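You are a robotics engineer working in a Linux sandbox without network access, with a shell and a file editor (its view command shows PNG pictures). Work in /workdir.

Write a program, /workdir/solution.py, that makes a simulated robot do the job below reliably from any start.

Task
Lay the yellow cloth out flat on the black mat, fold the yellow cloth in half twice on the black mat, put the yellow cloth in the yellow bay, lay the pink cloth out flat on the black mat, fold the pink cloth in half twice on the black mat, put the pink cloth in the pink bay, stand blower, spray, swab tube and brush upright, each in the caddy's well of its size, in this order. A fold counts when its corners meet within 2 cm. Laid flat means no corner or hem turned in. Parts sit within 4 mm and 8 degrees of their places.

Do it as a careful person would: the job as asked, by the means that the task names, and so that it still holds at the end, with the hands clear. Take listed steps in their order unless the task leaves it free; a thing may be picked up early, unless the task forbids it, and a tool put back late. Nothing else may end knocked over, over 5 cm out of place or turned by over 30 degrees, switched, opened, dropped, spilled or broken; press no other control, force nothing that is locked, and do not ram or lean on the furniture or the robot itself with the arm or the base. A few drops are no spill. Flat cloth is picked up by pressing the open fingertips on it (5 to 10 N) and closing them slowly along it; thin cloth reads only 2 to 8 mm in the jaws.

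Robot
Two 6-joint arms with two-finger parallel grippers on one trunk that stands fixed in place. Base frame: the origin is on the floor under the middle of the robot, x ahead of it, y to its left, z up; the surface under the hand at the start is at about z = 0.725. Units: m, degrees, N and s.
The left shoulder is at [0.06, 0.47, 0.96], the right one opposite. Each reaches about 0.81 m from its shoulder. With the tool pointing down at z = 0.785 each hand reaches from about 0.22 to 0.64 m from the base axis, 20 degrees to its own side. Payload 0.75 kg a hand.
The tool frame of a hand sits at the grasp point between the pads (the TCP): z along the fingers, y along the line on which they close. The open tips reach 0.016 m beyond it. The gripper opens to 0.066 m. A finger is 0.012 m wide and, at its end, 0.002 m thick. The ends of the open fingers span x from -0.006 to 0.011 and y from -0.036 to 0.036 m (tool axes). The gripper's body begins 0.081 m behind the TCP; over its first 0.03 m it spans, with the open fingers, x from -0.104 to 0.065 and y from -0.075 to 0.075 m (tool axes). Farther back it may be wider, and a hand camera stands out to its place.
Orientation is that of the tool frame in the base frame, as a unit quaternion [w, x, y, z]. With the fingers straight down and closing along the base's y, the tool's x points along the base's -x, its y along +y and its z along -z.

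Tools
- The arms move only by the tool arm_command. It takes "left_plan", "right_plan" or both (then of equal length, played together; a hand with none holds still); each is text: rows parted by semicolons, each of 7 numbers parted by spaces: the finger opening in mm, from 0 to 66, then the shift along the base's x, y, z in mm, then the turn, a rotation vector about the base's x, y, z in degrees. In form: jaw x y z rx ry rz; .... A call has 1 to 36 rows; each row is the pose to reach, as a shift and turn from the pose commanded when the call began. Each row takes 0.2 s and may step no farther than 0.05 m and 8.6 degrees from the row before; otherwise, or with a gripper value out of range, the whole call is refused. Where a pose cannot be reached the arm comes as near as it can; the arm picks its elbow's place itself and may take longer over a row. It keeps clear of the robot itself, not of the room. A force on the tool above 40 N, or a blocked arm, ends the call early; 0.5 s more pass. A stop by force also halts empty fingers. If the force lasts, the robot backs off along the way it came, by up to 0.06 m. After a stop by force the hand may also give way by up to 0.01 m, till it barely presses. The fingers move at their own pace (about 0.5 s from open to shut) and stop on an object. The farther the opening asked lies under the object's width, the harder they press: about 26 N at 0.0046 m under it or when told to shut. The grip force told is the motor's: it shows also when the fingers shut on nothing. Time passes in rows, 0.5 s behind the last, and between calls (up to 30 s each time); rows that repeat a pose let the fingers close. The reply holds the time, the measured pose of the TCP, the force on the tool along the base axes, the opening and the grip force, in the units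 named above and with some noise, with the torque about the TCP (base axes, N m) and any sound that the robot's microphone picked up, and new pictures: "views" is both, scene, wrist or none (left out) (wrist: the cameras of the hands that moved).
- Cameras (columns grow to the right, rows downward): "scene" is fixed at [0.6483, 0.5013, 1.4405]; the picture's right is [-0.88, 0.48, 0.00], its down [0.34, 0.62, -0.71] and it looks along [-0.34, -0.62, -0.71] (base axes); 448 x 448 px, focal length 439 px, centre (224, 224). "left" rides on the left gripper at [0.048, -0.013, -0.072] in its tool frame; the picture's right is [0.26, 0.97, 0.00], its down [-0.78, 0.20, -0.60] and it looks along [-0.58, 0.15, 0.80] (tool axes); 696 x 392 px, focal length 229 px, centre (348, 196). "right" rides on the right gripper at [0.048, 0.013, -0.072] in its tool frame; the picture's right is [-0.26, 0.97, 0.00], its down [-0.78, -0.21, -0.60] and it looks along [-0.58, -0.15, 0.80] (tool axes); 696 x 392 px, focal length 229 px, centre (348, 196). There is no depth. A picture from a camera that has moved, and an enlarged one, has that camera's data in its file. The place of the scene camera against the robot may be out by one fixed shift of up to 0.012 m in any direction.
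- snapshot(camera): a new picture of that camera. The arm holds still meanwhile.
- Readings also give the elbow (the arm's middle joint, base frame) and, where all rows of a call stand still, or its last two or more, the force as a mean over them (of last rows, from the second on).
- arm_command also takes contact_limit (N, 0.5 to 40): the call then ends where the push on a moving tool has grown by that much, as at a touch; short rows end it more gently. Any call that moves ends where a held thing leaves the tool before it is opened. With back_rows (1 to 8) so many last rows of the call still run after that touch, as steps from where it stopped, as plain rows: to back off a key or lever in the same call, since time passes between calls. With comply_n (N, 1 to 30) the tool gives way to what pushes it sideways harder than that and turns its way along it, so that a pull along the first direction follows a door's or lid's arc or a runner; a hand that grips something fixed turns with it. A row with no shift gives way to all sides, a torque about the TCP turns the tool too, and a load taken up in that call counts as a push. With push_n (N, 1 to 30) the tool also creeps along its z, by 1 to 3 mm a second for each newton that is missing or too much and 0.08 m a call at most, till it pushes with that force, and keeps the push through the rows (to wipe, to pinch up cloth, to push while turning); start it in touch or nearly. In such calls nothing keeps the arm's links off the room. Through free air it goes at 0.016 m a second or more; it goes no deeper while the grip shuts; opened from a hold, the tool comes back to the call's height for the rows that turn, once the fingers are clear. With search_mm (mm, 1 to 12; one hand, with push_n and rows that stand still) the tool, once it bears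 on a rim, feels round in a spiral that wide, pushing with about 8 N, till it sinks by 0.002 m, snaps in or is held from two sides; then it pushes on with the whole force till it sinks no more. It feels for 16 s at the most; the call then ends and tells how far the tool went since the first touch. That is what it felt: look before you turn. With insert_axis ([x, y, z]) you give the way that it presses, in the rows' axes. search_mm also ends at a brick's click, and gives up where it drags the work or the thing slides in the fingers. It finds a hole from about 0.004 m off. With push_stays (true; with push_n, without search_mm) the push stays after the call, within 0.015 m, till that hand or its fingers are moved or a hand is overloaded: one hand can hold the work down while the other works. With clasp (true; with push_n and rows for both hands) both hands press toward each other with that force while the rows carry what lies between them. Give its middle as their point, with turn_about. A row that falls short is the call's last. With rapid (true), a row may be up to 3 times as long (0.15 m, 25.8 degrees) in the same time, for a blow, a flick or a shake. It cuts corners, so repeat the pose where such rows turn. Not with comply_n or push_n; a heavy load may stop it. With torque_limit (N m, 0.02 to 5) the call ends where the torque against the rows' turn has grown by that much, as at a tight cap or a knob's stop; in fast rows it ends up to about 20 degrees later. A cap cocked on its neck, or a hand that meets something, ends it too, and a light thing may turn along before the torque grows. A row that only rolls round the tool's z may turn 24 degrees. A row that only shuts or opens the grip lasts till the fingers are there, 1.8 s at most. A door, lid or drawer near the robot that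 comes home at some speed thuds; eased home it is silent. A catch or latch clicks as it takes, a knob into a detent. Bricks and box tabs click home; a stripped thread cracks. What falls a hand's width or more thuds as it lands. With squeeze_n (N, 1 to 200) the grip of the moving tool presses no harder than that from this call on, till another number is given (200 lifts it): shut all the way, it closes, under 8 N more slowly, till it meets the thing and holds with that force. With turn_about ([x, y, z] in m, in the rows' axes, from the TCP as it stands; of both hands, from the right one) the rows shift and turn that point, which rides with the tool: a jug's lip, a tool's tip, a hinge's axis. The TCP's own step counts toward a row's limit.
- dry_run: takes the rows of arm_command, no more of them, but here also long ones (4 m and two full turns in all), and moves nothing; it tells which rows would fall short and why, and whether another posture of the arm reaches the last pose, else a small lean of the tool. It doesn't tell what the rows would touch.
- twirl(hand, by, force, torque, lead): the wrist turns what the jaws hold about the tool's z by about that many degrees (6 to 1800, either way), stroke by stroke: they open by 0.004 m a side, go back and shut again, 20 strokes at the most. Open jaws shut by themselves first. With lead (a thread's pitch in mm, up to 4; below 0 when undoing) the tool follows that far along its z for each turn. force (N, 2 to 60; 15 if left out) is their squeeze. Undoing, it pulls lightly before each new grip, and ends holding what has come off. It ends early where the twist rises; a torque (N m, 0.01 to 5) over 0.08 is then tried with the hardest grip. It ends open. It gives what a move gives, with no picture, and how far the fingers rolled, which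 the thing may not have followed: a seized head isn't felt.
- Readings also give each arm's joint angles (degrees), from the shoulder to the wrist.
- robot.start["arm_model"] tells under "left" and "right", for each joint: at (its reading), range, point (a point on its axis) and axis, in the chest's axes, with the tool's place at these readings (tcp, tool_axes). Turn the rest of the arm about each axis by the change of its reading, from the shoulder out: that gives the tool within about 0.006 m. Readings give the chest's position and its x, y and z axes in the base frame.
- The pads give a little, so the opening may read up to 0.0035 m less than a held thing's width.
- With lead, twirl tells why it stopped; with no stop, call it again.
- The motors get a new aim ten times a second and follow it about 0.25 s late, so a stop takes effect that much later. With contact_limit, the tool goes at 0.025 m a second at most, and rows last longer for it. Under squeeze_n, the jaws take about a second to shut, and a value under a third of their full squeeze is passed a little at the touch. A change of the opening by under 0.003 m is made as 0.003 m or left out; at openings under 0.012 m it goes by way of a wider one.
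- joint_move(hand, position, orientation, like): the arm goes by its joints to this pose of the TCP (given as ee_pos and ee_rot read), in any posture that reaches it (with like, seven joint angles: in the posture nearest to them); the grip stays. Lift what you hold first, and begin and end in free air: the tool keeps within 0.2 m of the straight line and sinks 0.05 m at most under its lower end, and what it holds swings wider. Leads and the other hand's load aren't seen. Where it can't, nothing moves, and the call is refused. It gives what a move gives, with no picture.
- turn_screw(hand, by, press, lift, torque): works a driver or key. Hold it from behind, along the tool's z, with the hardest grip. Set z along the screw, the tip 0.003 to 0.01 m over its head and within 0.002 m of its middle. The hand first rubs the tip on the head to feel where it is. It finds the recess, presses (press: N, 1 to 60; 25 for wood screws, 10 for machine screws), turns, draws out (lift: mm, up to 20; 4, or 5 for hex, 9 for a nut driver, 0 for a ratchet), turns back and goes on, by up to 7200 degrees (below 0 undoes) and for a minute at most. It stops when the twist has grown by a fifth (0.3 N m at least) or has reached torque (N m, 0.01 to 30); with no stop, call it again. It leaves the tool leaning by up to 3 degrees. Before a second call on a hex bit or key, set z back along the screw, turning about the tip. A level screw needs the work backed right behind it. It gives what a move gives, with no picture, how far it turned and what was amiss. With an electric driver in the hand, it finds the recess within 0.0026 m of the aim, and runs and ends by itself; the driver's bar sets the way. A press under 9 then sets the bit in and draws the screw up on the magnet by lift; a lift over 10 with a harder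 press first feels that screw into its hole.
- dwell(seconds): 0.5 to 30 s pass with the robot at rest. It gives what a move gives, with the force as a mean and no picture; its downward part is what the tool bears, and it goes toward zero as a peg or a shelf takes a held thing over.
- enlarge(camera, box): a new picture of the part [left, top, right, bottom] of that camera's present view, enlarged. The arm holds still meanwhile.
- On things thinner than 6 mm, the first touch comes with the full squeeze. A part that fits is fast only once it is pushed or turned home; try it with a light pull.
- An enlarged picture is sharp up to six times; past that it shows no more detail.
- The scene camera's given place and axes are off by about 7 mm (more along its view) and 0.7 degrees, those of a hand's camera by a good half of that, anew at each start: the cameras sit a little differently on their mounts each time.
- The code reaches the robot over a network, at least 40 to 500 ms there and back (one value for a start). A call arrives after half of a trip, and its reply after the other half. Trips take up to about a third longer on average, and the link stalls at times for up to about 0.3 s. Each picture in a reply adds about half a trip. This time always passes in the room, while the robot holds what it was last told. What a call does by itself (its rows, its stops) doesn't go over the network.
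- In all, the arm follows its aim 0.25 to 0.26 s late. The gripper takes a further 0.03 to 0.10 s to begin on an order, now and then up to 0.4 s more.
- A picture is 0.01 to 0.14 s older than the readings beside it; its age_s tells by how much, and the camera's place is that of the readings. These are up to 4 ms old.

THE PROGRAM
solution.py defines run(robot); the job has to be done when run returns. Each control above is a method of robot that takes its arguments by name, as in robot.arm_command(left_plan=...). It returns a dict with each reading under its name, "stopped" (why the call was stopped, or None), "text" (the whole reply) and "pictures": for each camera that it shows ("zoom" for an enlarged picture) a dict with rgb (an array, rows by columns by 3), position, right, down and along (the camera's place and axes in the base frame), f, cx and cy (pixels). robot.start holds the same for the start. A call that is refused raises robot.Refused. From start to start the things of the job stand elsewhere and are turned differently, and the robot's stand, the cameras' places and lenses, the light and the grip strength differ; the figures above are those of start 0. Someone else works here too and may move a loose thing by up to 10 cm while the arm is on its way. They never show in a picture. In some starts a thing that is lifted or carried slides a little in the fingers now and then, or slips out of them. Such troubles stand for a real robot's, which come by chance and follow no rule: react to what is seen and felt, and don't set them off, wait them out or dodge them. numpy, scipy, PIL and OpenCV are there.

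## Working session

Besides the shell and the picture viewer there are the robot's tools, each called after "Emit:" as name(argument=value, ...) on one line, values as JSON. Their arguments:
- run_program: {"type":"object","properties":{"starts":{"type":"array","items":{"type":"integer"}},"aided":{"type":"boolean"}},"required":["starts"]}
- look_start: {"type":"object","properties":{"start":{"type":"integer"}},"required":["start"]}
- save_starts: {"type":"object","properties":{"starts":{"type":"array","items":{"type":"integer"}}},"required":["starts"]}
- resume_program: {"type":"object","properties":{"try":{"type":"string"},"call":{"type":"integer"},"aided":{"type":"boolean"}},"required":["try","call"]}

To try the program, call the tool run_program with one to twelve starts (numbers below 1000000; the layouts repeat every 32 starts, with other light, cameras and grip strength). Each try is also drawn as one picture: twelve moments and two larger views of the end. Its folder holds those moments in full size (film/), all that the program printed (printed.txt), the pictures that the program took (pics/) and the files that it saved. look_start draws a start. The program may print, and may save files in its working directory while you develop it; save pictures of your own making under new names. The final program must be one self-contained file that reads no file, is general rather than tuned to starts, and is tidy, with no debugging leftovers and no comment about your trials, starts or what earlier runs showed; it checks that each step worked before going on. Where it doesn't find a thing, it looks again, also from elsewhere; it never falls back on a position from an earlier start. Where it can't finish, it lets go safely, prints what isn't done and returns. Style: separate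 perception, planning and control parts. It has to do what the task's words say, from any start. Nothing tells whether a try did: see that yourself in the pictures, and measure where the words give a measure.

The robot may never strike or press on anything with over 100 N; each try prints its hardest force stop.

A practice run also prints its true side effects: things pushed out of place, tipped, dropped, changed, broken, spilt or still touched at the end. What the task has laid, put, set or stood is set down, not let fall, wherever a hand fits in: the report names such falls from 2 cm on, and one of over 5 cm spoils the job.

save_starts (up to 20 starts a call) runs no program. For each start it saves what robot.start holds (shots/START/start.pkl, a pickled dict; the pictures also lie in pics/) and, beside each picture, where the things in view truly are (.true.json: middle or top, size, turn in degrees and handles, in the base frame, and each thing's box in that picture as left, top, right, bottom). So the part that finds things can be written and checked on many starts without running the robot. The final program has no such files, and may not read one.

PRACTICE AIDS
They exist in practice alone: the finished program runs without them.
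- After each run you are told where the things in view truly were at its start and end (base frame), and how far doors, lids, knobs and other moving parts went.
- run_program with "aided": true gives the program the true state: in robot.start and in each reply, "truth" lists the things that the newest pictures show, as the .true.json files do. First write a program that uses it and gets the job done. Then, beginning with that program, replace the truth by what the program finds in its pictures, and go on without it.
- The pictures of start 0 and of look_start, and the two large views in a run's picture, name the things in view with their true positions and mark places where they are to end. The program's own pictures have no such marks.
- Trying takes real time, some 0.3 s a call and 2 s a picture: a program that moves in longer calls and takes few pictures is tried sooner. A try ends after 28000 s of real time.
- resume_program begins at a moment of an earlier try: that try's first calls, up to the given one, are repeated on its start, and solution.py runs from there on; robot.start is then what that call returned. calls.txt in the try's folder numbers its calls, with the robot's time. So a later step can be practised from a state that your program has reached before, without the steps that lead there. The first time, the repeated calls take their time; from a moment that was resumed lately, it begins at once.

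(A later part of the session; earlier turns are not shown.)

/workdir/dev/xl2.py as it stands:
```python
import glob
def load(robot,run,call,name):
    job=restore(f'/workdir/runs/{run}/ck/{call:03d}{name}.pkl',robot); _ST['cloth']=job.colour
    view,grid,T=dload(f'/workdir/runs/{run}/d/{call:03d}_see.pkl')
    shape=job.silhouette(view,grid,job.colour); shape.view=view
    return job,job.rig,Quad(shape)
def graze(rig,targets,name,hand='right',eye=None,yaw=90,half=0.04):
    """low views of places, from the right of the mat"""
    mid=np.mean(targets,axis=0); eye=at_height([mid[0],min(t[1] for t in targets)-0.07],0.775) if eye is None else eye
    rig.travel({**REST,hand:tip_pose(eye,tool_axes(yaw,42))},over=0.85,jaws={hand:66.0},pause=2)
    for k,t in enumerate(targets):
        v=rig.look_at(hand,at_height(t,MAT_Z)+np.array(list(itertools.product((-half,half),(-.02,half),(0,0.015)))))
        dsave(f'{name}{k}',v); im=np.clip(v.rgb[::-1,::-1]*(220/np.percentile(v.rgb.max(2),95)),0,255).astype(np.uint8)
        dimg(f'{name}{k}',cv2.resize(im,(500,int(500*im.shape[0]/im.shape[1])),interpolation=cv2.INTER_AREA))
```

```bash
cd /workdir; cat src/c_planning2.py
```

```text
# --------------------------------------------------------------------------------------
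# Planning: taking hold of cloth
# --------------------------------------------------------------------------------------
SIDES = {"left": 1, "right": -1}


def tilted(pose, toward, degrees):
    """The pose with its fingertips kept in place and pointing more toward a direction."""
    return tip_pose(pose.tip, turn(-np.radians(degrees) * at_height(left_of(toward), 0.0)) @ pose.R)


def leaning_into_reach(arm, pose):
    """The pose with its fingertips kept in place, leaning outward as far as it takes."""
    for lean in range(0, 70, 2):
        leaning = tilted(pose, direction(radial(arm, pose.tip)), lean)
        if arm.inverse(leaning)[1] > 0.016:
            break
    return leaning


def rolled(arm, pose, toward, degrees):
    """The pose tilted by up to so many degrees, as far as the wrist stays well bent and off the trunk."""
    for tilt in np.linspace(0, degrees, 9)[1:] if degrees else ():
        if arm.inverse(tilted(pose, toward, tilt))[0][4] < np.radians(15) or arm.off_trunk(tilted(pose, toward, tilt)) < 0.001:
            return tilted(pose, toward, tilt - degrees / 8)
    return tilted(pose, toward, degrees)


def can_follow(arm, poses):
    """Whether the arm reaches all the poses, one after the other without unwinding a joint."""
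    angles = np.array([arm.inverse(pose)[0] for pose in poses])
    return all(arm.reaches(pose, 0.008) for pose in poses) and np.abs(np.diff(angles, axis=0)).max() < np.radians(100)


def between(start, end, count):
    """So many even steps from one list of numbers to another, without the start."""
    return list(np.linspace(np.asarray(start, float), np.asarray(end, float), count + 1)[1:])


@dataclass
class Grasp:
    """The open fingertips press on at `pose`; the tool goes by `drift` while they shut."""

    pose: Pose
    yaw: float
    opening: float
    drift: np.ndarray
    force: float
    cost: float

    @property
    def shut(self):
        return self.pose.shifted(self.drift)

    @property
    def fingertips(self):
        return self.pose.tip[:2] + np.outer([-1, 1], self.pose.R[:2, 1]) * self.opening / 2000


def grasps_at(arm, tip, closing, opening, tilt, drift, force, cost=0.0):
    """The ways to set both fingertips down round `tip`, closing along a direction."""
    found = []
    for yaw in heading(closing) + np.array([90, -90]):
        twist = abs(wrap(yaw - radial(arm, tip)))
        poses = ((lean, tilted(tip_pose(tip, tool_axes(yaw, lean if twist < 100 else -0.7 * lean)), closing, tilt))
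                 for lean in range(0, 41, 4))
        poses = ((lean, pose) for lean, pose in poses if arm.reaches(pose) and arm.reaches(pose.shifted(drift + 0.04 * UP)))
        found += [Grasp(pose, yaw, opening, drift, force, cost + (lean / 40) ** 2 + (twist / 150) ** 2)
                  for lean, pose in itertools.islice(poses, 0, 7, 3)]
    return sorted(found, key=lambda grasp: grasp.cost)


def scoops(arm, edge, inward, opening=42.0, tilt=12.0, cost=0.0):
    """Grasps of all the layers at an edge: the outer fingertip comes down beside it and
    pushes it up against the inner one."""
    middle = edge + at_height((opening / 2000 - 0.005) * inward, opening / 2000 * np.sin(np.radians(tilt)))
    return grasps_at(arm, middle, inward, opening, tilt, at_height(0.01 * inward, edge[2] - middle[2]), 6.0, cost)


def pinches(arm, middle, closing, opening=40.0, cost=0.0):
    """Grasps of the top layer alone: both fingertips press on it and raise a ridge."""
    return grasps_at(arm, middle, closing, opening, 0.0, np.zeros(3), 8.0, cost)


@dataclass
class Span:
    """Two hands that hold the ends of a line. A state of it is: x, y and z of its middle,
    its heading from right to left, its length, and the fingers' roll toward its right."""

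    arms: dict
    twists: dict

    def poses(self, state):
        x, y, z, bearing, length, roll = state
        along = direction(bearing)
        for pitch in range(0, 41, 6):
            poses = {}
            for hand, side in SIDES.items():
                axes = tool_axes(bearing + self.twists[hand], pitch, heading(-side * along))
                pose = tip_pose(np.array([x, y, z]) + at_height(side * length / 2 * along, 0.0), axes)
                poses[hand] = leaning_into_reach(self.arms[hand], rolled(self.arms[hand], pose, -left_of(along), roll))
            if hands_gap(*poses.values()) > 0.015:
                break
        return poses

    def paths(self, states):
        poses = [self.poses(state) for state in states]
        return {hand: [pair[hand] for pair in poses] for hand in HANDS}

    def can_follow(self, grasps, states):
        paths = self.paths(states)
        return (all(can_follow(self.arms[hand], [grasps[hand].shut] + paths[hand]) for hand in HANDS)
                and all(hands_gap(*pair) > 0.005 for pair in zip(*paths.values())))


def span_state(poses):
    """The state of the line between the fingertips at these poses."""
    across = (poses["left"].tip - poses["right"].tip)[:2]
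    return np.array([*(poses["left"].tip + poses["right"].tip) / 2, 90 + wrap(heading(across) - 90), norm(across), 0.0])


def grasp_pairs(options):
    """Pairs of grasps that keep the hands clear of each other, the handiest first."""
    for pair in sorted(itertools.product(options["left"], options["right"]), key=lambda pair: pair[0].cost + pair[1].cost):
        if all(hands_gap(*(grasp.pose.shifted(share * grasp.drift) for grasp in pair)) > 0.01 for share in (0, 1)):
            yield dict(zip(HANDS, pair))


# --------------------------------------------------------------------------------------
# Planning: opening a crumpled cloth
# --------------------------------------------------------------------------------------
@dataclass
class Table:
    """What the cloth's plans need to know of the place of work."""

    arms: dict
    mat: Pose
    caddy: Pose
    other_cloth: np.ndarray

    def surface(self, place):
        on_mat = np.all(np.abs(self.mat.inverse().apply(at_height(place, 0.0))[:2]) < MAT_SIZE / 2)
        return at_height(place, MAT_Z if on_mat else TABLE_Z)

    def is_clear(self, grasp):
        """Whether the fingertips keep on the table and off the caddy and the other cloth."""
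        return not any(tip[0] < self.on_mat(-0.17, 0.0)[0] or over_caddy(self.caddy, tip, 0.015)
                       or (np.linalg.norm(self.other_cloth - tip, axis=1) < 0.012).any() for tip in grasp.fingertips)

    def on_mat(self, x, y):
        """A place given from the mat's middle along its sides."""
        return self.mat.apply([x, y, 0.0])[:2]

    @property
    def lane(self):
        """The y of the free lane, between both arms, in which a cloth is opened."""
        ahead = self.other_cloth[self.other_cloth[:, 1] > self.mat.p[1], 1]
        return float(np.clip(ahead.min(initial=1.0) - 0.17, self.mat.p[1] + 0.04, 0.0))


@dataclass
class Handle:
    """A place on a cloth's rim by which it may be taken."""

    point: np.ndarray
    inward: np.ndarray
    merit: float
    corner: Corner = None

    @property
    def is_square(self):
        return self.corner is not None and abs(self.corner.angle - 90) < 22 and self.corner.crookedness < 0.002


@dataclass
class History:
    """What the last moves tell of a cloth: which way it trailed, where true corners were let
    go, whether it may lie double, and where a grasp came up empty."""

    trail: np.ndarray = None
    released: list = field(default_factory=list)
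    doubled: bool = False
    missed: list = field(default_factory=list)


def find_handles(shape, history):
    """The corners of the silhouette, by how likely each is a corner of the cloth, and plain
    places on its outer rim between them. What hung lowest, and so trailed, is a corner."""
    handles = []
    for corner in shape.corners:
        merit = 0.7 * np.exp(-((corner.angle - 90) / 25) ** 2 - (corner.crookedness / 0.003) ** 2) + 0.1
        if history.trail is not None:
            merit += 0.8 * np.exp((corner.point @ history.trail - shape.extent(history.trail)[1]) / 0.05)
        merit += 0.5 * any(norm(corner.point - place) < 0.055 for place in history.released)
        square = corner.crookedness < 0.003
        handles.append(Handle(corner.point, corner.inward if square else shape.inward(corner.index), merit, corner))
    hull = cv2.convexHull((1000 * shape.rim).astype(np.float32))
    for index in range(0, len(shape.rim), 25):
        point = shape.rim[index]
        if cv2.pointPolygonTest(hull, tuple(1000 * point), True) < 5 and all(norm(point - h.point) > 0.02 for h in handles):
            handles.append(Handle(point, shape.inward(index), 0.0))
    for handle in handles:
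        handle.merit -= 0.3 * sum(norm(handle.point - place) < 0.03 for place in history.missed)
    return handles


def handle_grasps(table, hand, shape, handle, history, toward=None):
    """Grasps by a handle, best on its side toward a place. They keep away from the very tip
    of a corner, which would stay curled from the crease."""
    arm, found = table.arms[hand], []
    if history.doubled != (sum(norm(handle.point - place) < 0.03 for place in history.missed) % 3 == 2):
        for swing in (0, -45, 45, -75, 75):
            target, closing = handle.point + 0.045 * handle.inward, direction(heading(handle.inward) + swing)
            first, last = shape.section(target, closing, 0.07)
            if first < -0.022 and last > 0.022:
                found += pinches(arm, table.surface(target), closing, 36.0)
        return [grasp for grasp in found if table.is_clear(grasp)]
    index = int(np.linalg.norm(shape.rim - handle.point, axis=1).argmin())
    pointed = handle.corner is not None and handle.corner.angle < 135
    for run, swing in itertools.product((-38, 38) if pointed else (-30, 0, 30), (0, -30, 30)):
        site = (index + run) % len(shape.rim)
        aside = 0.0 if toward is None or not pointed else 1 - unit(shape.rim[site] - handle.point) @ unit(toward - handle.point)
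        closing = direction(heading(shape.inward(site, 12)) + swing)
        found += scoops(arm, table.surface(shape.rim[site]), closing, cost=(swing / 60) ** 2 + 0.3 * aside)
    return [grasp for grasp in found if table.is_clear(grasp)]


def hem_direction(handle, other):
    """The direction of the straight hem that leads from a square corner toward another, or None."""
    if not handle.is_square:
        return None
    hem = max((handle.corner.ahead, handle.corner.behind), key=lambda way: way @ (other.point - handle.point))
    return hem if hem @ unit(other.point - handle.point) > 0.85 else None


@dataclass
class Spread:
    """A plan to take a cloth by two places, draw it taut and lay it out."""

    handles: dict
    grasps: dict
    span: Span
    by_hem: bool


def hanging_state(table, length):
    return np.array([0.36, table.lane, MAT_Z + 0.3, 90.0, length, 0.0])


def outward_lay(table, length):
    """Trails the cloth out away from the robot, which leaves its lowest corners handy."""
    start = np.array([max(table.on_mat(-0.165, 0)[0], 0.27), table.lane, MAT_Z + 0.28, 90.0, length, 0.0])
    return [start] + between(start, [start[0] + 0.335, table.lane, MAT_Z + 0.022, 90.0, length, 0.0], 6)


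def mat_lay(table, length):
    """Trails a cloth that hangs from one hem in toward the robot, square on the mat. Its lower
    hem touches down while the hands already move, so that it stays behind."""
    bearing, out = heading(table.mat.R[:, 1]), np.clip(0.43 - table.mat.p[0], 0.0, 0.01)
    ways = [[*table.on_mat(x + out, 0.008 + 0.04 * x), MAT_Z + z, bearing, length, roll]
            for x, z, roll in ((0.18, 0.31, 0), (0.165, 0.262, 0), (0.115, 0.236, 0), (-0.115, 0.016, 25))]
    return [np.array(way) for way in ways[:-1]] + between(*ways[-2:], 6)


def hem_grasps(table, hand, shape, handle, hem):
    """Grasps across a hem, as near to its end as it lies straight."""
    inward = left_of(hem) * np.sign(left_of(hem) @ handle.inward)
    for run in (0.021, 0.028, 0.035):
        inside = handle.point + run * hem + 0.02 * inward
        first, _ = shape.section(inside, inward, 0.04)
        if first < -0.014:
            return [grasp for grasp in scoops(table.arms[hand], table.surface(inside + first * inward), inward) if table.is_clear(grasp)]
    return []


def hem_spread(table, shape, handles, history):
    """A spread by the two ends of one hem, or None."""
    hems = {hand: hem_direction(handles[hand], handles[other]) for hand, other in zip(HANDS, HANDS[::-1])}
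    if history.doubled or any(hem is None for hem in hems.values()):
        return None
    options = {hand: hem_grasps(table, hand, shape, handles[hand], hem) for hand, hem in hems.items()}
    for grasps in itertools.islice(grasp_pairs(options), 4):
        span = Span(table.arms, {hand: grasps[hand].yaw - heading(-side * hems[hand]) for hand, side in SIDES.items()})
        state = span_state({hand: grasp.shut for hand, grasp in grasps.items()})
        rise = between(state, hanging_state(table, state[4]), 3)
        if all(span.can_follow(grasps, rise + lay(table, 0.215)) for lay in (outward_lay, mat_lay)):
            return Spread(handles, grasps, span, True)
    return None


def rough_spread(table, shape, handles, history):
    options = {hand: handle_grasps(table, hand, shape, handles[hand], history, handles[other].point)
               for hand, other in zip(HANDS, HANDS[::-1])}
    for grasps in itertools.islice(grasp_pairs(options), 4):
        state = span_state({hand: grasp.shut for hand, grasp in grasps.items()})
        span = Span(table.arms, {hand: grasp.yaw - state[3] for hand, grasp in grasps.items()})
        if span.can_follow(grasps, between(state, hanging_state(table, state[4]), 3) + outward_lay(table, state[4])):
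            return Spread(handles, grasps, span, False)
    return None


def pair_merit(shape, one, other):
    """Best are two likely corners a side's length apart, with all the cloth on one side of them."""
    length = norm(one.point - other.point)
    offsets = (shape.rim - one.point) @ left_of(unit(other.point - one.point))
    beyond = min(offsets.max(), -offsets.min())
    return one.merit + other.merit - 8 * max(0.0, 0.23 - length) - 20 * max(0.0, length - 0.275) - 12 * beyond


def near_hem(shape):
    """The ends of the side toward the robot, if the cloth lies nearly open and that side is whole."""
    quad = Quad(shape)
    if shape.area < 0.7 * CLOTH_SIDE ** 2 or abs(quad.lengths[3] - CLOTH_SIDE) > 0.02:
        return []
    corners = [Corner(quad.corners[k], unit(quad.sides[k]), -unit(quad.sides[k - 1]), 0.0, 0) for k in (3, 0)]
    return [{hand: Handle(corner.point, corner.inward, 1.0, corner) for hand, corner in zip(HANDS, corners)}]


def handle_pairs(shape, history):
    """Places for both hands, the most promising first."""
    pairs = [(pair_merit(shape, *pair), sorted(pair, key=lambda handle: -handle.point[1]))
             for pair in itertools.combinations(find_handles(shape, history), 2) if norm(pair[0].point - pair[1].point) > 0.15]
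    return [dict(zip(HANDS, order)) for merit, pair in sorted(pairs, key=lambda entry: -entry[0])[:12] if merit > 0.6
            for order in [pair, pair[::-1]][:1 + (abs(unit(pair[0].point - pair[1].point)[1]) < 0.5)]]


def plan_spread(table, shape, history):
    """The most promising spread that the arms can do, by a hem if they can, or None."""
    pairs = handle_pairs(shape, history)
    tries = [(hem_spread, handles) for handles in pairs[:6] + near_hem(shape)] + [(rough_spread, handles) for handles in pairs]
    for planner, handles in tries:
        plan = planner(table, shape, handles, history)
        if plan:
            dbg("spread merit", [round(float(h.merit), 2) for h in handles.values()], "hem", plan.by_hem)  #dbg
            return plan
    return None


@dataclass
class Drag:
    """A plan to hang a cloth from one hand and trail it out across the lane."""

    hand: str
    handle: Handle
    grasp: Grasp
    rise: list
    lay: list


def drag_by(table, hand, handle, grasp):
    arm, side = table.arms[hand], SIDES[hand]
    start = np.array([max(table.on_mat(-0.11, 0)[0], 0.32), table.lane - side * 0.21, MAT_Z + 0.35])
    end = np.array([start[0] + 0.12, table.lane + side * 0.18, MAT_Z + 0.022])
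    first = radial(arm, grasp.shut.tip) + wrap(grasp.yaw - radial(arm, grasp.shut.tip))
    outward = radial(arm, (start + end) / 2)
    untwisted = wrap(first + heading(start - end) - heading(handle.inward) - outward)
    top = at_height(0.6 * grasp.shut.tip + 0.4 * start, start[2])
    for limit in (120, 80, 40):
        yaw = outward + np.clip(untwisted, -limit, limit)
        halfway = [*top, (first + yaw) / 2]
        rise, lay = ([leaning_into_reach(arm, tip_pose(way[:3], tool_axes(way[3]))) for way in ways] for ways in (
            between([*grasp.shut.tip, first], halfway, 3) + between(halfway, [*start, yaw], 3),
            between([*start, yaw], [*end, yaw], 6)))
        if can_follow(arm, [grasp.shut] + rise + lay):
            return Drag(hand, handle, grasp, rise, lay)
    return None


def plan_drag(table, shape, history):
    """A drag by the likeliest corner that a hand can get, or None."""
    handles = sorted(find_handles(shape, history), key=lambda handle: -handle.merit - 3 * norm(handle.point - shape.centre))
    for handle in handles:
        options = [(hand, grasp) for hand in HANDS for grasp in handle_grasps(table, hand, shape, handle, history)]
        for hand, grasp in sorted(options, key=lambda option: option[1].cost)[:5]:
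            plan = drag_by(table, hand, handle, grasp)
            if plan:
                return plan
    return None


# --------------------------------------------------------------------------------------
# Planning: folding and stowing
# --------------------------------------------------------------------------------------
def smoothing(table, sheet, corner):
    """A hand and its stroke that turns out a curled corner: one fingertip pins the cloth while
    the other, opening, sweeps over the corner. None if neither hand can."""
    outward = unit(sheet.corners[corner] - sheet.centre)
    middle, drift = at_height(sheet.corners[corner] - 0.045 * outward, MAT_Z), at_height(0.035 * outward, 0.0014)
    options = [(hand, stroke) for hand in HANDS for stroke in grasps_at(table.arms[hand], middle, outward, 10.0, 3.0, drift, 7.0)]
    return min(options, key=lambda option: option[1].cost, default=None)


def first_fold_states(now, end):
    """From the pinch up, out, and in again low to `end`, the fold's place and heading."""
    length, outward = now[4], -left_of(direction(end[2]))
    up = now + [0, 0, 0.145, 0, 0.008, 0]
    start = np.array([*(end[:2] + 0.15 * outward), MAT_Z + 0.135, end[2], length + 0.008, 0.0])
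    return between(now, up, 3) + between(up, start, 3), between(start, [*end[:2], MAT_Z + 0.014, end[2], length, 25.0], 6)


def plan_first_fold(table, sheet, bay):
    """Pinches at the middles of the side hems, and a place for the fold in line with the bay."""
    options = {hand: pinches(table.arms[hand], at_height(sheet.middle_of(side) + 0.021 * sheet.inward(side), MAT_Z),
                             unit(sheet.sides[side])) for hand, side in (("left", 2), ("right", 0))}
    in_line = table.mat.inverse().apply(at_height(bay, 0.0))[0] - 0.055
    for grasps in itertools.islice(grasp_pairs(options), 4):
        now = span_state({hand: grasp.shut for hand, grasp in grasps.items()})
        span = Span(table.arms, {hand: grasp.yaw - now[3] for hand, grasp in grasps.items()})
        for x in np.arange(np.clip(in_line, -0.11, -0.02), -0.12, -0.01):
            end = np.array([*table.on_mat(x, -0.005), heading(table.mat.R[:, 1])])
            if span.can_follow(grasps, sum(first_fold_states(now, end), [])):
                return grasps, span, end
    return None


def held_pose(arm, place, z, yaw, toward, tilt):
    return leaning_into_reach(arm, rolled(arm, tip_pose(at_height(place, z), tool_axes(yaw)), toward, tilt))


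def second_fold_paths(arm, grasp, start, end):
    """The arc that turns the held edge over, and the sweep that lays it down."""
    along = unit(end - start)
    arc = [held_pose(arm, start + share * (end - start), MAT_Z + z, grasp.yaw, along, tilt) for share, z, tilt in (
        (0.08, 0.03, 8), (0.25, 0.07, 4), (0.5, 0.1, 0), (0.75, 0.07, 0), (0.92, 0.035, 0), (1.0, 0.018, 0))]
    return arc, [held_pose(arm, end + run * along, MAT_Z + z, grasp.yaw, along, 0) for run, z in ((0.035, 0.02), (0.043, 0.07))]


def stowing_paths(arm, grasp, start, bay, caddy):
    """The way of the held fold: over to the bay's line, over the wall and down at the bay's far
    side, the hand turning with the way; and the sweep that lays the fold down."""
    back = caddy.R[:2, 1]
    wall, end = bay + 0.09 * back, bay - 0.047 * back
    run, aside = (start - wall) @ back, (start - wall) - (start - wall) @ back * back
    shares = np.linspace(1, 0, 7)[1:]
    places = [wall + share * run * back + aside * np.sin(share * np.pi / 2) ** 3 for share in shares] + [bay + 0.03 * back, end + 0.008 * back, end]
    heights = [*np.interp(shares, (0, 0.3, 1), (0.052, 0.045, 0.012)), 0.05, 0.044, 0.022]
    trailing = [unit(before - place) for before, place in zip([start] + places, places)]
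    twist = wrap(grasp.yaw - heading(grasp.drift))
    way = [held_pose(arm, place, MAT_Z + z, heading(unit(trail + back)) + twist, back, 12) for place, z, trail in zip(places, heights, trailing)]
    return way, [held_pose(arm, end - run * back, MAT_Z + z, heading(back) + twist, back, tilt)
                 for run, z, tilt in ((0.015, 0.026, 8), (0.03, 0.038, 4), (0.03, 0.09, 0))]
```

```bash
cd /workdir; cat src/b_perception2.py src/e_job.py; cat dev/x31.py; cat dev/dbg.py; cat dev/build.py
```

```text
# --------------------------------------------------------------------------------------
# Perception: the cloths
# --------------------------------------------------------------------------------------
@dataclass
class Corner:
    """A convex point of a silhouette, with the directions in which its two edges leave it."""

    point: np.ndarray
    ahead: np.ndarray
    behind: np.ndarray
    crookedness: float
    index: int

    @property
    def inward(self):
        return unit(self.ahead + self.behind)

    @property
    def angle(self):
        return float(np.degrees(np.arccos(np.clip(self.ahead @ self.behind, -1, 1))))


def fit_line(points):
    """Middle, direction (from the first point to the last) and scatter of points on a line."""
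    middle = points.mean(axis=0)
    _, spread, axes = np.linalg.svd(points - middle, full_matrices=False)
    return middle, axes[0] * np.sign(axes[0] @ (points[-1] - points[0])), spread[1] / np.sqrt(len(points))


def crossing(a, along_a, b, along_b):
    return a + along_a * np.linalg.lstsq(np.stack([along_a, -along_b], axis=1), b - a, rcond=None)[0][0]


class Silhouette:
    """The shape of a cloth seen from above. Its rim runs anticlockwise, a point each mm."""

    def __init__(self, grid, mask, known):
        self.grid, self.mask = grid, mask
        cells = max(cv2.findContours(mask.astype(np.uint8), cv2.RETR_EXTERNAL, cv2.CHAIN_APPROX_NONE)[0], key=len)[:, 0, ::-1]
        unknown = cv2.dilate(np.pad(~known, 1, constant_values=True).astype(np.uint8), np.ones((7, 7), np.uint8))[1:-1, 1:-1]
        self.hidden = float(unknown[cells[:, 0], cells[:, 1]].sum() * grid.step)
        rim = ndimage.gaussian_filter1d(grid.places(cells), 1.5, axis=0, mode="wrap")
        if np.sum(rim[:, 0] * np.roll(rim[:, 1], -1) - rim[:, 1] * np.roll(rim[:, 0], -1)) < 0:
            rim = rim[::-1]
        run = np.concatenate([[0], np.cumsum(np.linalg.norm(np.diff(rim, axis=0), axis=1))])
        self.rim = np.stack([np.interp(np.arange(0, run[-1], 0.001), run, rim[:, k]) for k in (0, 1)], axis=1)
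        self.area = float(mask.sum() * grid.step ** 2)
        self.centre = grid.places(np.argwhere(mask).mean(axis=0))
        self.corners = self.find_corners()

    def stretch(self, first, last):
        """The rim's points from one index to another, in that order."""
        return self.rim[np.arange(first, last, 1 if last > first else -1) % len(self.rim)]

    def find_corners(self, arm=22):
        ahead, behind = np.roll(self.rim, -arm, axis=0) - self.rim, self.rim - np.roll(self.rim, arm, axis=0)
        bend = np.arctan2(behind[:, 0] * ahead[:, 1] - behind[:, 1] * ahead[:, 0], (behind * ahead).sum(axis=1))
        peaks = (bend == ndimage.maximum_filter1d(bend, 2 * arm + 1, mode="wrap")) & (bend > np.radians(24))
        corners = []
        for index in np.flatnonzero(peaks):
            (a, ahead, off_a), (b, behind, off_b) = (fit_line(self.stretch(index + 5 * way, index + 40 * way)) for way in (1, -1))
            point = crossing(a, ahead, b, behind)
            blunt = norm(point - self.rim[index])
            corners.append(Corner(point if blunt < 0.005 else self.rim[index], ahead, behind,
                                  max(off_a, off_b, 0.2 * blunt), int(index)))
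        return corners

    def inward(self, index, arm=25):
        """The direction into the cloth at a point of the rim."""
        return left_of(unit(self.rim[(index + arm) % len(self.rim)] - self.rim[index - arm]))

    def covers(self, places):
        cells = np.moveaxis(self.grid.cells(places), -1, 0)
        return ndimage.map_coordinates(self.mask.astype(np.uint8), cells.reshape(2, -1), order=0).reshape(cells.shape[1:]) > 0

    def section(self, place, along, reach):
        """From where to where the cloth lies on a line through `place`, within `reach` of it."""
        steps = np.arange(-reach, reach, 0.001)
        runs, count = ndimage.label(self.covers(place + steps[:, None] * along))
        if not count:
            return 0.0, 0.0
        run = steps[runs == runs[np.where(runs > 0, np.abs(steps), np.inf).argmin()]]
        return float(run[0]), float(run[-1])

    def extent(self, along):
        return float((self.rim @ along).min()), float((self.rim @ along).max())


def over_caddy(caddy, places, margin):
    """Whether places lie within a margin round the caddy, whose frame is given."""
    local = (np.asarray(places)[..., :2] - caddy.p[:2]) @ caddy.R[:2, :2]
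    return np.all((local > CADDY_BOX[0] - margin) & (local < CADDY_BOX[1] + margin), axis=-1)


def largest_patch(mask):
    mask = ndimage.binary_fill_holes(cv2.morphologyEx(mask.astype(np.uint8), cv2.MORPH_OPEN, np.ones((3, 3), np.uint8)))
    patches, count = ndimage.label(mask)
    return patches == 1 + np.bincount(patches.ravel(), minlength=2)[1:].argmax()


def cloth_silhouette(view, colour, grid, z=CLOTH_Z, barred=False):
    """The largest patch of the colour outside the barred cells, or None."""
    strength, known = grid.sample(view, colour_strength(view.rgb, colour), z)
    allowed = known & ~np.asarray(barred)
    core = largest_patch((strength > 0.12) & allowed)
    if core.sum() * grid.step ** 2 < 0.003:
        return None
    distance = ndimage.distance_transform_edt(~core) * grid.step
    around = np.median(np.clip(strength[(distance > 0.005) & (distance < 0.015)], -0.12, 0.05))
    mask = (strength > (np.median(strength[core]) + around) / 2) & allowed & (distance < 0.02)
    return Silhouette(grid, largest_patch(mask), known)


class Quad:
    """The four straight sides that fit a silhouette best. The corners run near right, far
    right, far left, near left; side k leads from corner k to the next."""

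    def __init__(self, shape):
        self.shape = shape
        box = cv2.boxPoints(cv2.minAreaRect((1000 * shape.rim).astype(np.float32))).astype(float) / 1000
        box = box[np.argsort([wrap(heading(corner - box.mean(axis=0))) for corner in box])]
        sides = [self.fit_side(start, end) for start, end in zip(box, np.roll(box, -1, axis=0))]
        self.corners = np.array([crossing(*sides[k - 1], *sides[k]) for k in range(4)])
        self.centre = self.corners.mean(axis=0)
        self.sides = np.roll(self.corners, -1, axis=0) - self.corners
        self.lengths = np.linalg.norm(self.sides, axis=1)
        depth = np.min([(shape.rim - corner) @ left_of(unit(side)) for corner, side in zip(self.corners, self.sides)], axis=0)
        from_corners = np.linalg.norm(shape.rim - self.corners[:, None], axis=2)
        self.dent, self.bulge = float(depth[from_corners.min(axis=0) > 0.03].max(initial=0.0)), float(-depth.min())
        self.blunts = from_corners.min(axis=1)
        self.blunt = float(self.blunts.max())
        self.skew = abs(norm(self.corners[2] - self.corners[0]) - norm(self.corners[3] - self.corners[1]))

    def fit_side(self, start, end):
        along = unit(end - start)
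        run, depth = (self.shape.rim - start) @ along, (self.shape.rim - start) @ left_of(along)
        near = (run > 0.015) & (run < norm(end - start) - 0.015) & (depth < 0.035)
        if near.sum() < 10:
            return start, along
        line = np.array([0.0, np.median(depth[near])])
        for _ in range(8):
            line = np.polyfit(run[near], depth[near], 1, w=1 / np.hypot(0.002, depth[near] - np.polyval(line, run[near])))
        return start + line[1] * left_of(along), unit(along + line[0] * left_of(along))

    def middle_of(self, side):
        return self.corners[side] + self.sides[side] / 2

    def rim_at(self, side):
        """The point of the true rim by the middle of a side."""
        inside = self.middle_of(side) + 0.02 * self.inward(side)
        return inside + self.shape.section(inside, self.inward(side), 0.04)[0] * self.inward(side)

    def inward(self, side):
        return left_of(unit(self.sides[side]))

    def margin_on(self, frame, size):
        """How far the cloth keeps inside a rectangle of that size round a frame."""
        return float((size / 2 - np.abs((self.shape.rim - frame.p[:2]) @ frame.R[:2, :2])).min())


# --------------------------------------------------------------------------------------
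# The job: finding one's bearings
# --------------------------------------------------------------------------------------
LEAST_CONTRAST = {"mat": 0.13, "caddy": 0.065}


def rough_places(views):
    """Places of the mat and the caddy, from as many of the views as it takes, or None."""
    found = {}
    for view in views:
        for thing, least in LEAST_CONTRAST.items():
            contrast, place = search_place(view, thing)
            dbg(thing, contrast, place)  #dbg
            if contrast > found.get(thing, (least,))[0]:
                found[thing] = (contrast, place)
        if len(found) == 2:
            return {thing: place for thing, (_, place) in found.items()}
    return None


def views_of_table(rig):
    """A view of the scene camera, then views of the right hand's from one place after another."""
    yield rig.look("scene")
    for spot in [(0.55, -0.25), (0.42, -0.2), (0.5, -0.05), (0.45, -0.4), (0.3, -0.25)]:
        pose = within_reach(rig.kinematics["right"], Pose(at_height(spot, 1.06), tool_axes(10, 15)))
        rig.follow({"right": pose}, jaws={"right": 0}, pause=1)
        yield rig.look("right")


def tour(rig, hand, target):
    """Views of a place from many poses of a hand."""
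    views = []
    for pose in calibration_poses(rig.kinematics[hand], target):
        rig.follow({hand: pose}, jaws={hand: 0}, pause=1)
        views.append(rig.look(hand))
    rig.follow({hand: REST[hand]})
    return views


def calibrate(rig):
    """Fits both arms' errors and the places of mat and caddy to pictures from many poses."""
    rig.follow(REST, pause=1)
    places = rough_places(views_of_table(rig))
    for attempt in range(3):
        if places is None:
            break
        views = {hand: tour(rig, hand, (1 - share) * places["mat"][:2] + share * places["caddy"][:2])
                 for hand, share in (("right", 0.35), ("left", -0.15))}
        if fit_calibration(rig.calibration, views, places["mat"]):
            rig.aim.update({hand: rig.pose(hand) for hand in HANDS})
            return
        rig.calibration.forget()
        places = rough_places(itertools.islice(views_of_table(rig), 1 + 2 * attempt, None))
    raise Unfinished("the mat and the caddy were not both found")
exec(open('/workdir/dev/xl2.py').read())
def sides(job,name):
    c=true_corners(job.rig); dbg(name,[int(1000*norm(c[i]-c[i-1])) for i in range(4)])
def rub(job,sheet):
    rig=job.rig; c=sheet.corners; G={}
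    for hand,k,s in (('right',0,0),('left',3,2)):
        inward=sheet.inward(3); p=c[k]+0.014*sheet.inward(s)
        G[hand]=grasps_at(rig.kinematics[hand],at_height(p+0.014*inward,MAT_Z),inward,0.0,0.0,at_height(-0.02*inward,0),4.0)[0]
    inward=at_height(inward,0)
    rig.approach({h:replace(g,pose=g.pose.shifted(-0.018*inward)) for h,g in G.items()})
    rig.follow({h:[g.pose.shifted(-0.016*inward+0.015*UP),g.pose.shifted(0.001*UP)] for h,g in G.items()},speed=0.04,pause=2)
    rig.press({h:4.0 for h in G}); rig.stroke(G,0.0,[0.25,0.5,0.75,1,1]); rig.withdraw(HANDS)
def trial(job,sheet,off,opening=40.0):
    rig=job.rig; u=unit(sheet.sides[0]-sheet.sides[2])
    options={hand:pinches(rig.kinematics[hand],at_height(sheet.middle_of(side)+0.021*sheet.inward(side)+o*u/1000,MAT_Z),unit(sheet.sides[side]),opening) for hand,side,o in (("left",2,off[0]),("right",0,off[1]))}
    G=next(grasp_pairs(options)); rig.take(G); down={h:rig.aim[h] for h in HANDS}
    out=[]
    for z in (0.0,0.045):
        if z: rig.shift({h:z*UP for h in HANDS},speed=0.08,pause=2)
        for h in HANDS:
            v=rig.look(h); dsave('p'+h,v); dimg('p'+h,np.clip(v.rgb*1.4,0,255).astype(np.uint8))
        c=true_corners(rig)
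        for h in HANDS:
            t=rig.pose(h).tip; k=np.argsort(np.abs(c[:,1]-t[1]))[:2]; d=np.sort((c[k,:2]-t[:2])@u)
            out.append('%s %.0f/%.0f=%.0f'%(h[0],-1000*d[0],1000*d[1],-1000*d.sum()))
    dbg('TRIAL',off,opening,out)
    rig.follow({h:down[h].shifted(0.006*UP) for h in HANDS},speed=0.06,pause=2); rig.press({h:7.0 for h in HANDS})
    rig.grip({h:opening+6 for h in HANDS},5); rig.withdraw(HANDS)
    sheet=Quad(job.find()); offsets(job,sheet); sides(job,'back'); show(sheet.shape,'back',{})
    return sheet
def run(robot):
    job,rig,sheet=load(robot,'057_start403',155,'flat')
    rub(job,sheet); sheet=Quad(job.find()); checkpoint(job,'flat')
    for off in ((0,0),(8,-8),(-8,8),(0,0),(-13,-13)): sheet=trial(job,sheet,off)
import pickle, time, os, traceback
np.set_printoptions(precision=4,suppress=True,linewidth=200)
_ST={'n':0,'log':[],'truth':{},'t':0,'img':0}
def dbg(*a):
    with open('dbg.txt','a') as f: print(f"[{_ST['n']} {_ST['t']:.0f}s]",*a,file=f)
def dimg(name,im):
    _ST['img']+=1
    os.makedirs('d',exist_ok=True); cv2.imwrite(f"d/{_ST['n']:03d}_{name}.png",im[...,::-1] if im.ndim==3 else im)
def dsave(name,obj):
    os.makedirs('d',exist_ok=True); pickle.dump(obj,open(f"d/{_ST['n']:03d}_{name}.pkl",'wb'))
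def _truth(r):
    T=r.get('truth')
    if isinstance(T,dict): T=T.get('things',[])
    for t in T or []: _ST['truth'][t['name']]=t
def truth(n): return _ST['truth'].get(n)
class Tap:
    def __init__(s,robot): s._r=robot; s.start=robot.start; s.Refused=robot.Refused; _truth(robot.start)
    def __getattr__(s,n):
        f=getattr(s._r,n)
        def g(**k):
            t=time.time()
            try: r=f(**k)
            except Exception as e:
                _ST['n']+=1; dbg('REFUSED',n,e); raise
            _ST['n']+=1; _ST['t']=r.get('time',_ST['t']); _truth(r)
            _ST['log'].append((_ST['n'],n,k,{a:b for a,b in r.items() if a!='pictures'},time.time()-t))
            return r
        return g
def checkpoint(obj,name=''):
    """state for resume_program"""
    rig=obj.rig if hasattr(obj,'rig') else obj
    robot=rig.robot; rig.robot=None
    os.makedirs('ck',exist_ok=True); pickle.dump((obj,_ST['n'],_ST['truth']),open(f"ck/{_ST['n']:03d}{name}.pkl",'wb')); rig.robot=robot
class _U(pickle.Unpickler):
    def find_class(s,m,n):
        if n in globals() and isinstance(globals()[n],type) and not m.startswith(('numpy','scipy','builtins')): return globals()[n]
        return super().find_class(m,n)
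def dload(f): return _U(open(f,'rb')).load()
def restore(f,robot):
    obj,_ST['n'],T=dload(f); _ST['truth'].update(T); rig=obj.rig if hasattr(obj,'rig') else obj
    rig.robot=robot
    return obj
def wrap_run(f):
    def run(robot):
        import sys,types
        m=sys.modules.get(Pose.__module__)
        if m is None or getattr(m,'Pose',None) is not Pose:
            m=types.ModuleType(Pose.__module__); m.__dict__.update(globals()); sys.modules[Pose.__module__]=m
        t=time.time()
        try: f(Tap(robot))
        except Exception:
            dbg(traceback.format_exc()); raise
        finally:
            dbg('real time %.0f cpu %.0f'%(time.time()-t,time.process_time())); pickle.dump(_ST['log'],open('log.pkl','wb'))
    return run
def mm(v): return np.round(np.array(v,float)*1000,1).tolist()
def state(rig,hs,name): dbg(name,{h:(np.round(rig.pose(h).tip*1000).astype(int).tolist(),rig.force(h).round(1).tolist(),mm(rig.width(h))) for h in hs})
def true_corners(rig,colour=None):
    t=truth((colour or _ST.get('cloth','yellow'))+' cloth'); m=truth('black mat')
    if not t or not m: return None
    c=np.array(t['own_corners']); x,y,a=rig.calibration.values['mat','place']
    c[:,:2]=(c[:,:2]-m['top'][:2])@about_z(np.degrees(a))[:2,:2].T+[x,y]; return c
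def spread_of(colour):
    t=truth(colour+' cloth')
    if t:
        c=np.array(t['own_corners']); c=c[np.argsort(c[:,2])]; dbg('REL',np.round((c-c[0])[1:]*1000).astype(int).tolist(),'max %.0f'%(1000*max(norm(a-b) for a in c for b in c)),t['centre'],t['top_z'])
def report(job,S):
    t=truth(job.colour+' cloth'); _ST['tc']=true_corners(job.rig,job.colour)
    dbg('see',job.colour,'area %.2f'%(S.area/CLOTH_SIDE**2),*(('open',t['lies_open'],'top',t['top_z']) if t else ()))
    if t and S.area<0.58*CLOTH_SIDE**2:
        c=np.array(t['own_corners']); D=sorted((norm(c[i]-c[j]),i,j) for i in range(4) for j in range(i))
        if D[5][0]<0.06: spread_of(job.colour)
        elif D[1][0]<0.05: dbg('PAIRS',[np.round((c[i]-c[j])*np.sign(c[i][2]-c[j][2])*1000).astype(int).tolist() for _,i,j in D[:2]])
    dsave('see',(S.view,S.grid,dict(_ST['truth'])))
def draw(S,view,name,marks=(),dots=()):
    g=Grid(S.centre-0.2,S.centre+0.2,0.001); im,k=g.sample(view,view.rgb,CLOTH_Z); im[~k]//=3; im=im.copy()
    P=lambda p: tuple(int(round(v)) for v in g.cells(p)[::-1])
    for c in S.corners:
        cv2.putText(im,f'{c.angle:.0f}/{c.crookedness*1000:.1f}',P(c.point-0.016*c.inward+[0.004,-0.025]),0,0.42,(0,200,255),1)
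    if _ST.get('tc') is not None:
        for i,c in enumerate(_ST['tc']): cv2.circle(im,P(c),4,(0,255,0),2)
    for a,b in marks: cv2.line(im,P(a),P(b),(255,0,0),3)
    for p in dots: cv2.circle(im,P(p),3,(255,255,255),-1)
    dimg(name,im)
def show(S,name,grasps,handles=None):
    draw(S,S.view,name,[g.fingertips for g in grasps.values()],[h.point for h in (handles or {}).values()])
    if grasps: dbg(name,{h:'yaw %.0f lean %.0f'%(wrap(g.yaw),np.degrees(np.arccos(-g.pose.R[2,2]))) for h,g in grasps.items()})
def variant():
    m=re.search(r'start(\d+)',os.getcwd()); return int(m.group(1))
def runno(): return int(os.getcwd().split('/')[-1][:3])
ITEM_NAMES={'blower':'air blower','spray':'screen spray','swab tube':'swab tube','brush':'dusting brush'}
def item_truth(item):
    t=truth(ITEM_NAMES[item.name]); c=truth('cleaning caddy')
    if not t or not c: return None
    a=c['yaw']+90; d=about_z(-a)@(np.array(t['centre'])-c['centre'])+[-item.well_x,-0.026-WELL_ROW,0]
    return 'true',mm(d[:2]),'foot',mm(t['foot_top_z'][0]),'tilt',t['tilt']
def item_error(rig,item,pose,well=None):
    t=truth(ITEM_NAMES[item.name]); c=truth('cleaning caddy')
    if not t or not c: return None
    if well is not None: return item_truth(item)
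    C=rig.calibration.place('caddy'); p=C.apply(about_z(-c['yaw']-90)@(np.array(t['centre'])-c['centre'])+[0,-0.026,0])
    return np.round(1000*(pose.p-p)[:2]).astype(int).tolist()
def outlined(view,item,pose,well=None):
    im=np.clip(view.rgb*1.4,0,255).astype(np.uint8).copy()
    if pose is not None:
        for p in view.project(pose.apply(Figure(view,item,pose).edges()[0]))[0]: cv2.circle(im,tuple(int(round(v)) for v in np.clip(p,-1e4,1e4)),1,(255,255,0),-1)
    if well is not None:
        for r in (item.bore,item.bore+WELL_RIM):
            for a in range(0,360,10): cv2.circle(im,tuple(int(round(v)) for v in view.project(at_height(well+r*direction(a),CADDY_TOP))[0]),1,(255,0,255),-1)
    return im
def offsets(job,q,name=''):
    c=true_corners(job.rig,job.colour); out=[]
    if c is None: return
    for i,p in enumerate(c):
        k=int(np.argmin(np.linalg.norm(q.corners-p[:2],axis=1))); sx=[1,-1,-1,1][k]; sy=[1,1,-1,-1][k]
        out.append((k,i,'%s%d(%3d,%3d,%2d)'%(['nr','fr','fl','nl'][k],i,1000*sx*(p[0]-q.corners[k][0]),1000*sy*(p[1]-q.corners[k][1]),1000*(p[2]-.728))))
    dbg('OFF',name,' '.join(o[2] for o in sorted(out)),np.round(q.lengths*1000).astype(int))
def peek(rig,name,hand='right',at=None):
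    v=rig.look_at(hand,(rig.pose(hand).tip if at is None else at)+np.array(list(itertools.product((-.035,.035),(-.04,.04),(0,)))))
    dsave(name,v); dimg(name,cv2.resize(np.clip(v.rgb*1.5,0,255).astype(np.uint8),(400,int(400*v.rgb.shape[0]/v.rgb.shape[1])),interpolation=cv2.INTER_AREA))
"""build.py [exp file]: dev build keeps #dbg lines; 'final' strips them"""
import sys,glob,re
src=''.join(open(f).read() for f in sorted(glob.glob('/workdir/src/*.py')))
mode=sys.argv[1] if len(sys.argv)>1 else 'dev'
if mode=='final':
    out='\n'.join(l for l in src.split('\n') if not l.rstrip().endswith('#dbg'))
    open('/workdir/solution.py','w').write(out)
else:
    out=src+'\n\n'+open('/workdir/dev/dbg.py').read()
    open('/workdir/dev/sol.py','w').write(out)
    if mode=='lib': sys.exit()
    if mode!='dev': out+='\n\n'+open(mode).read()
    out+='\n\nrun=wrap_run(run)\n'
    open('/workdir/solution.py','w').write(out)
```

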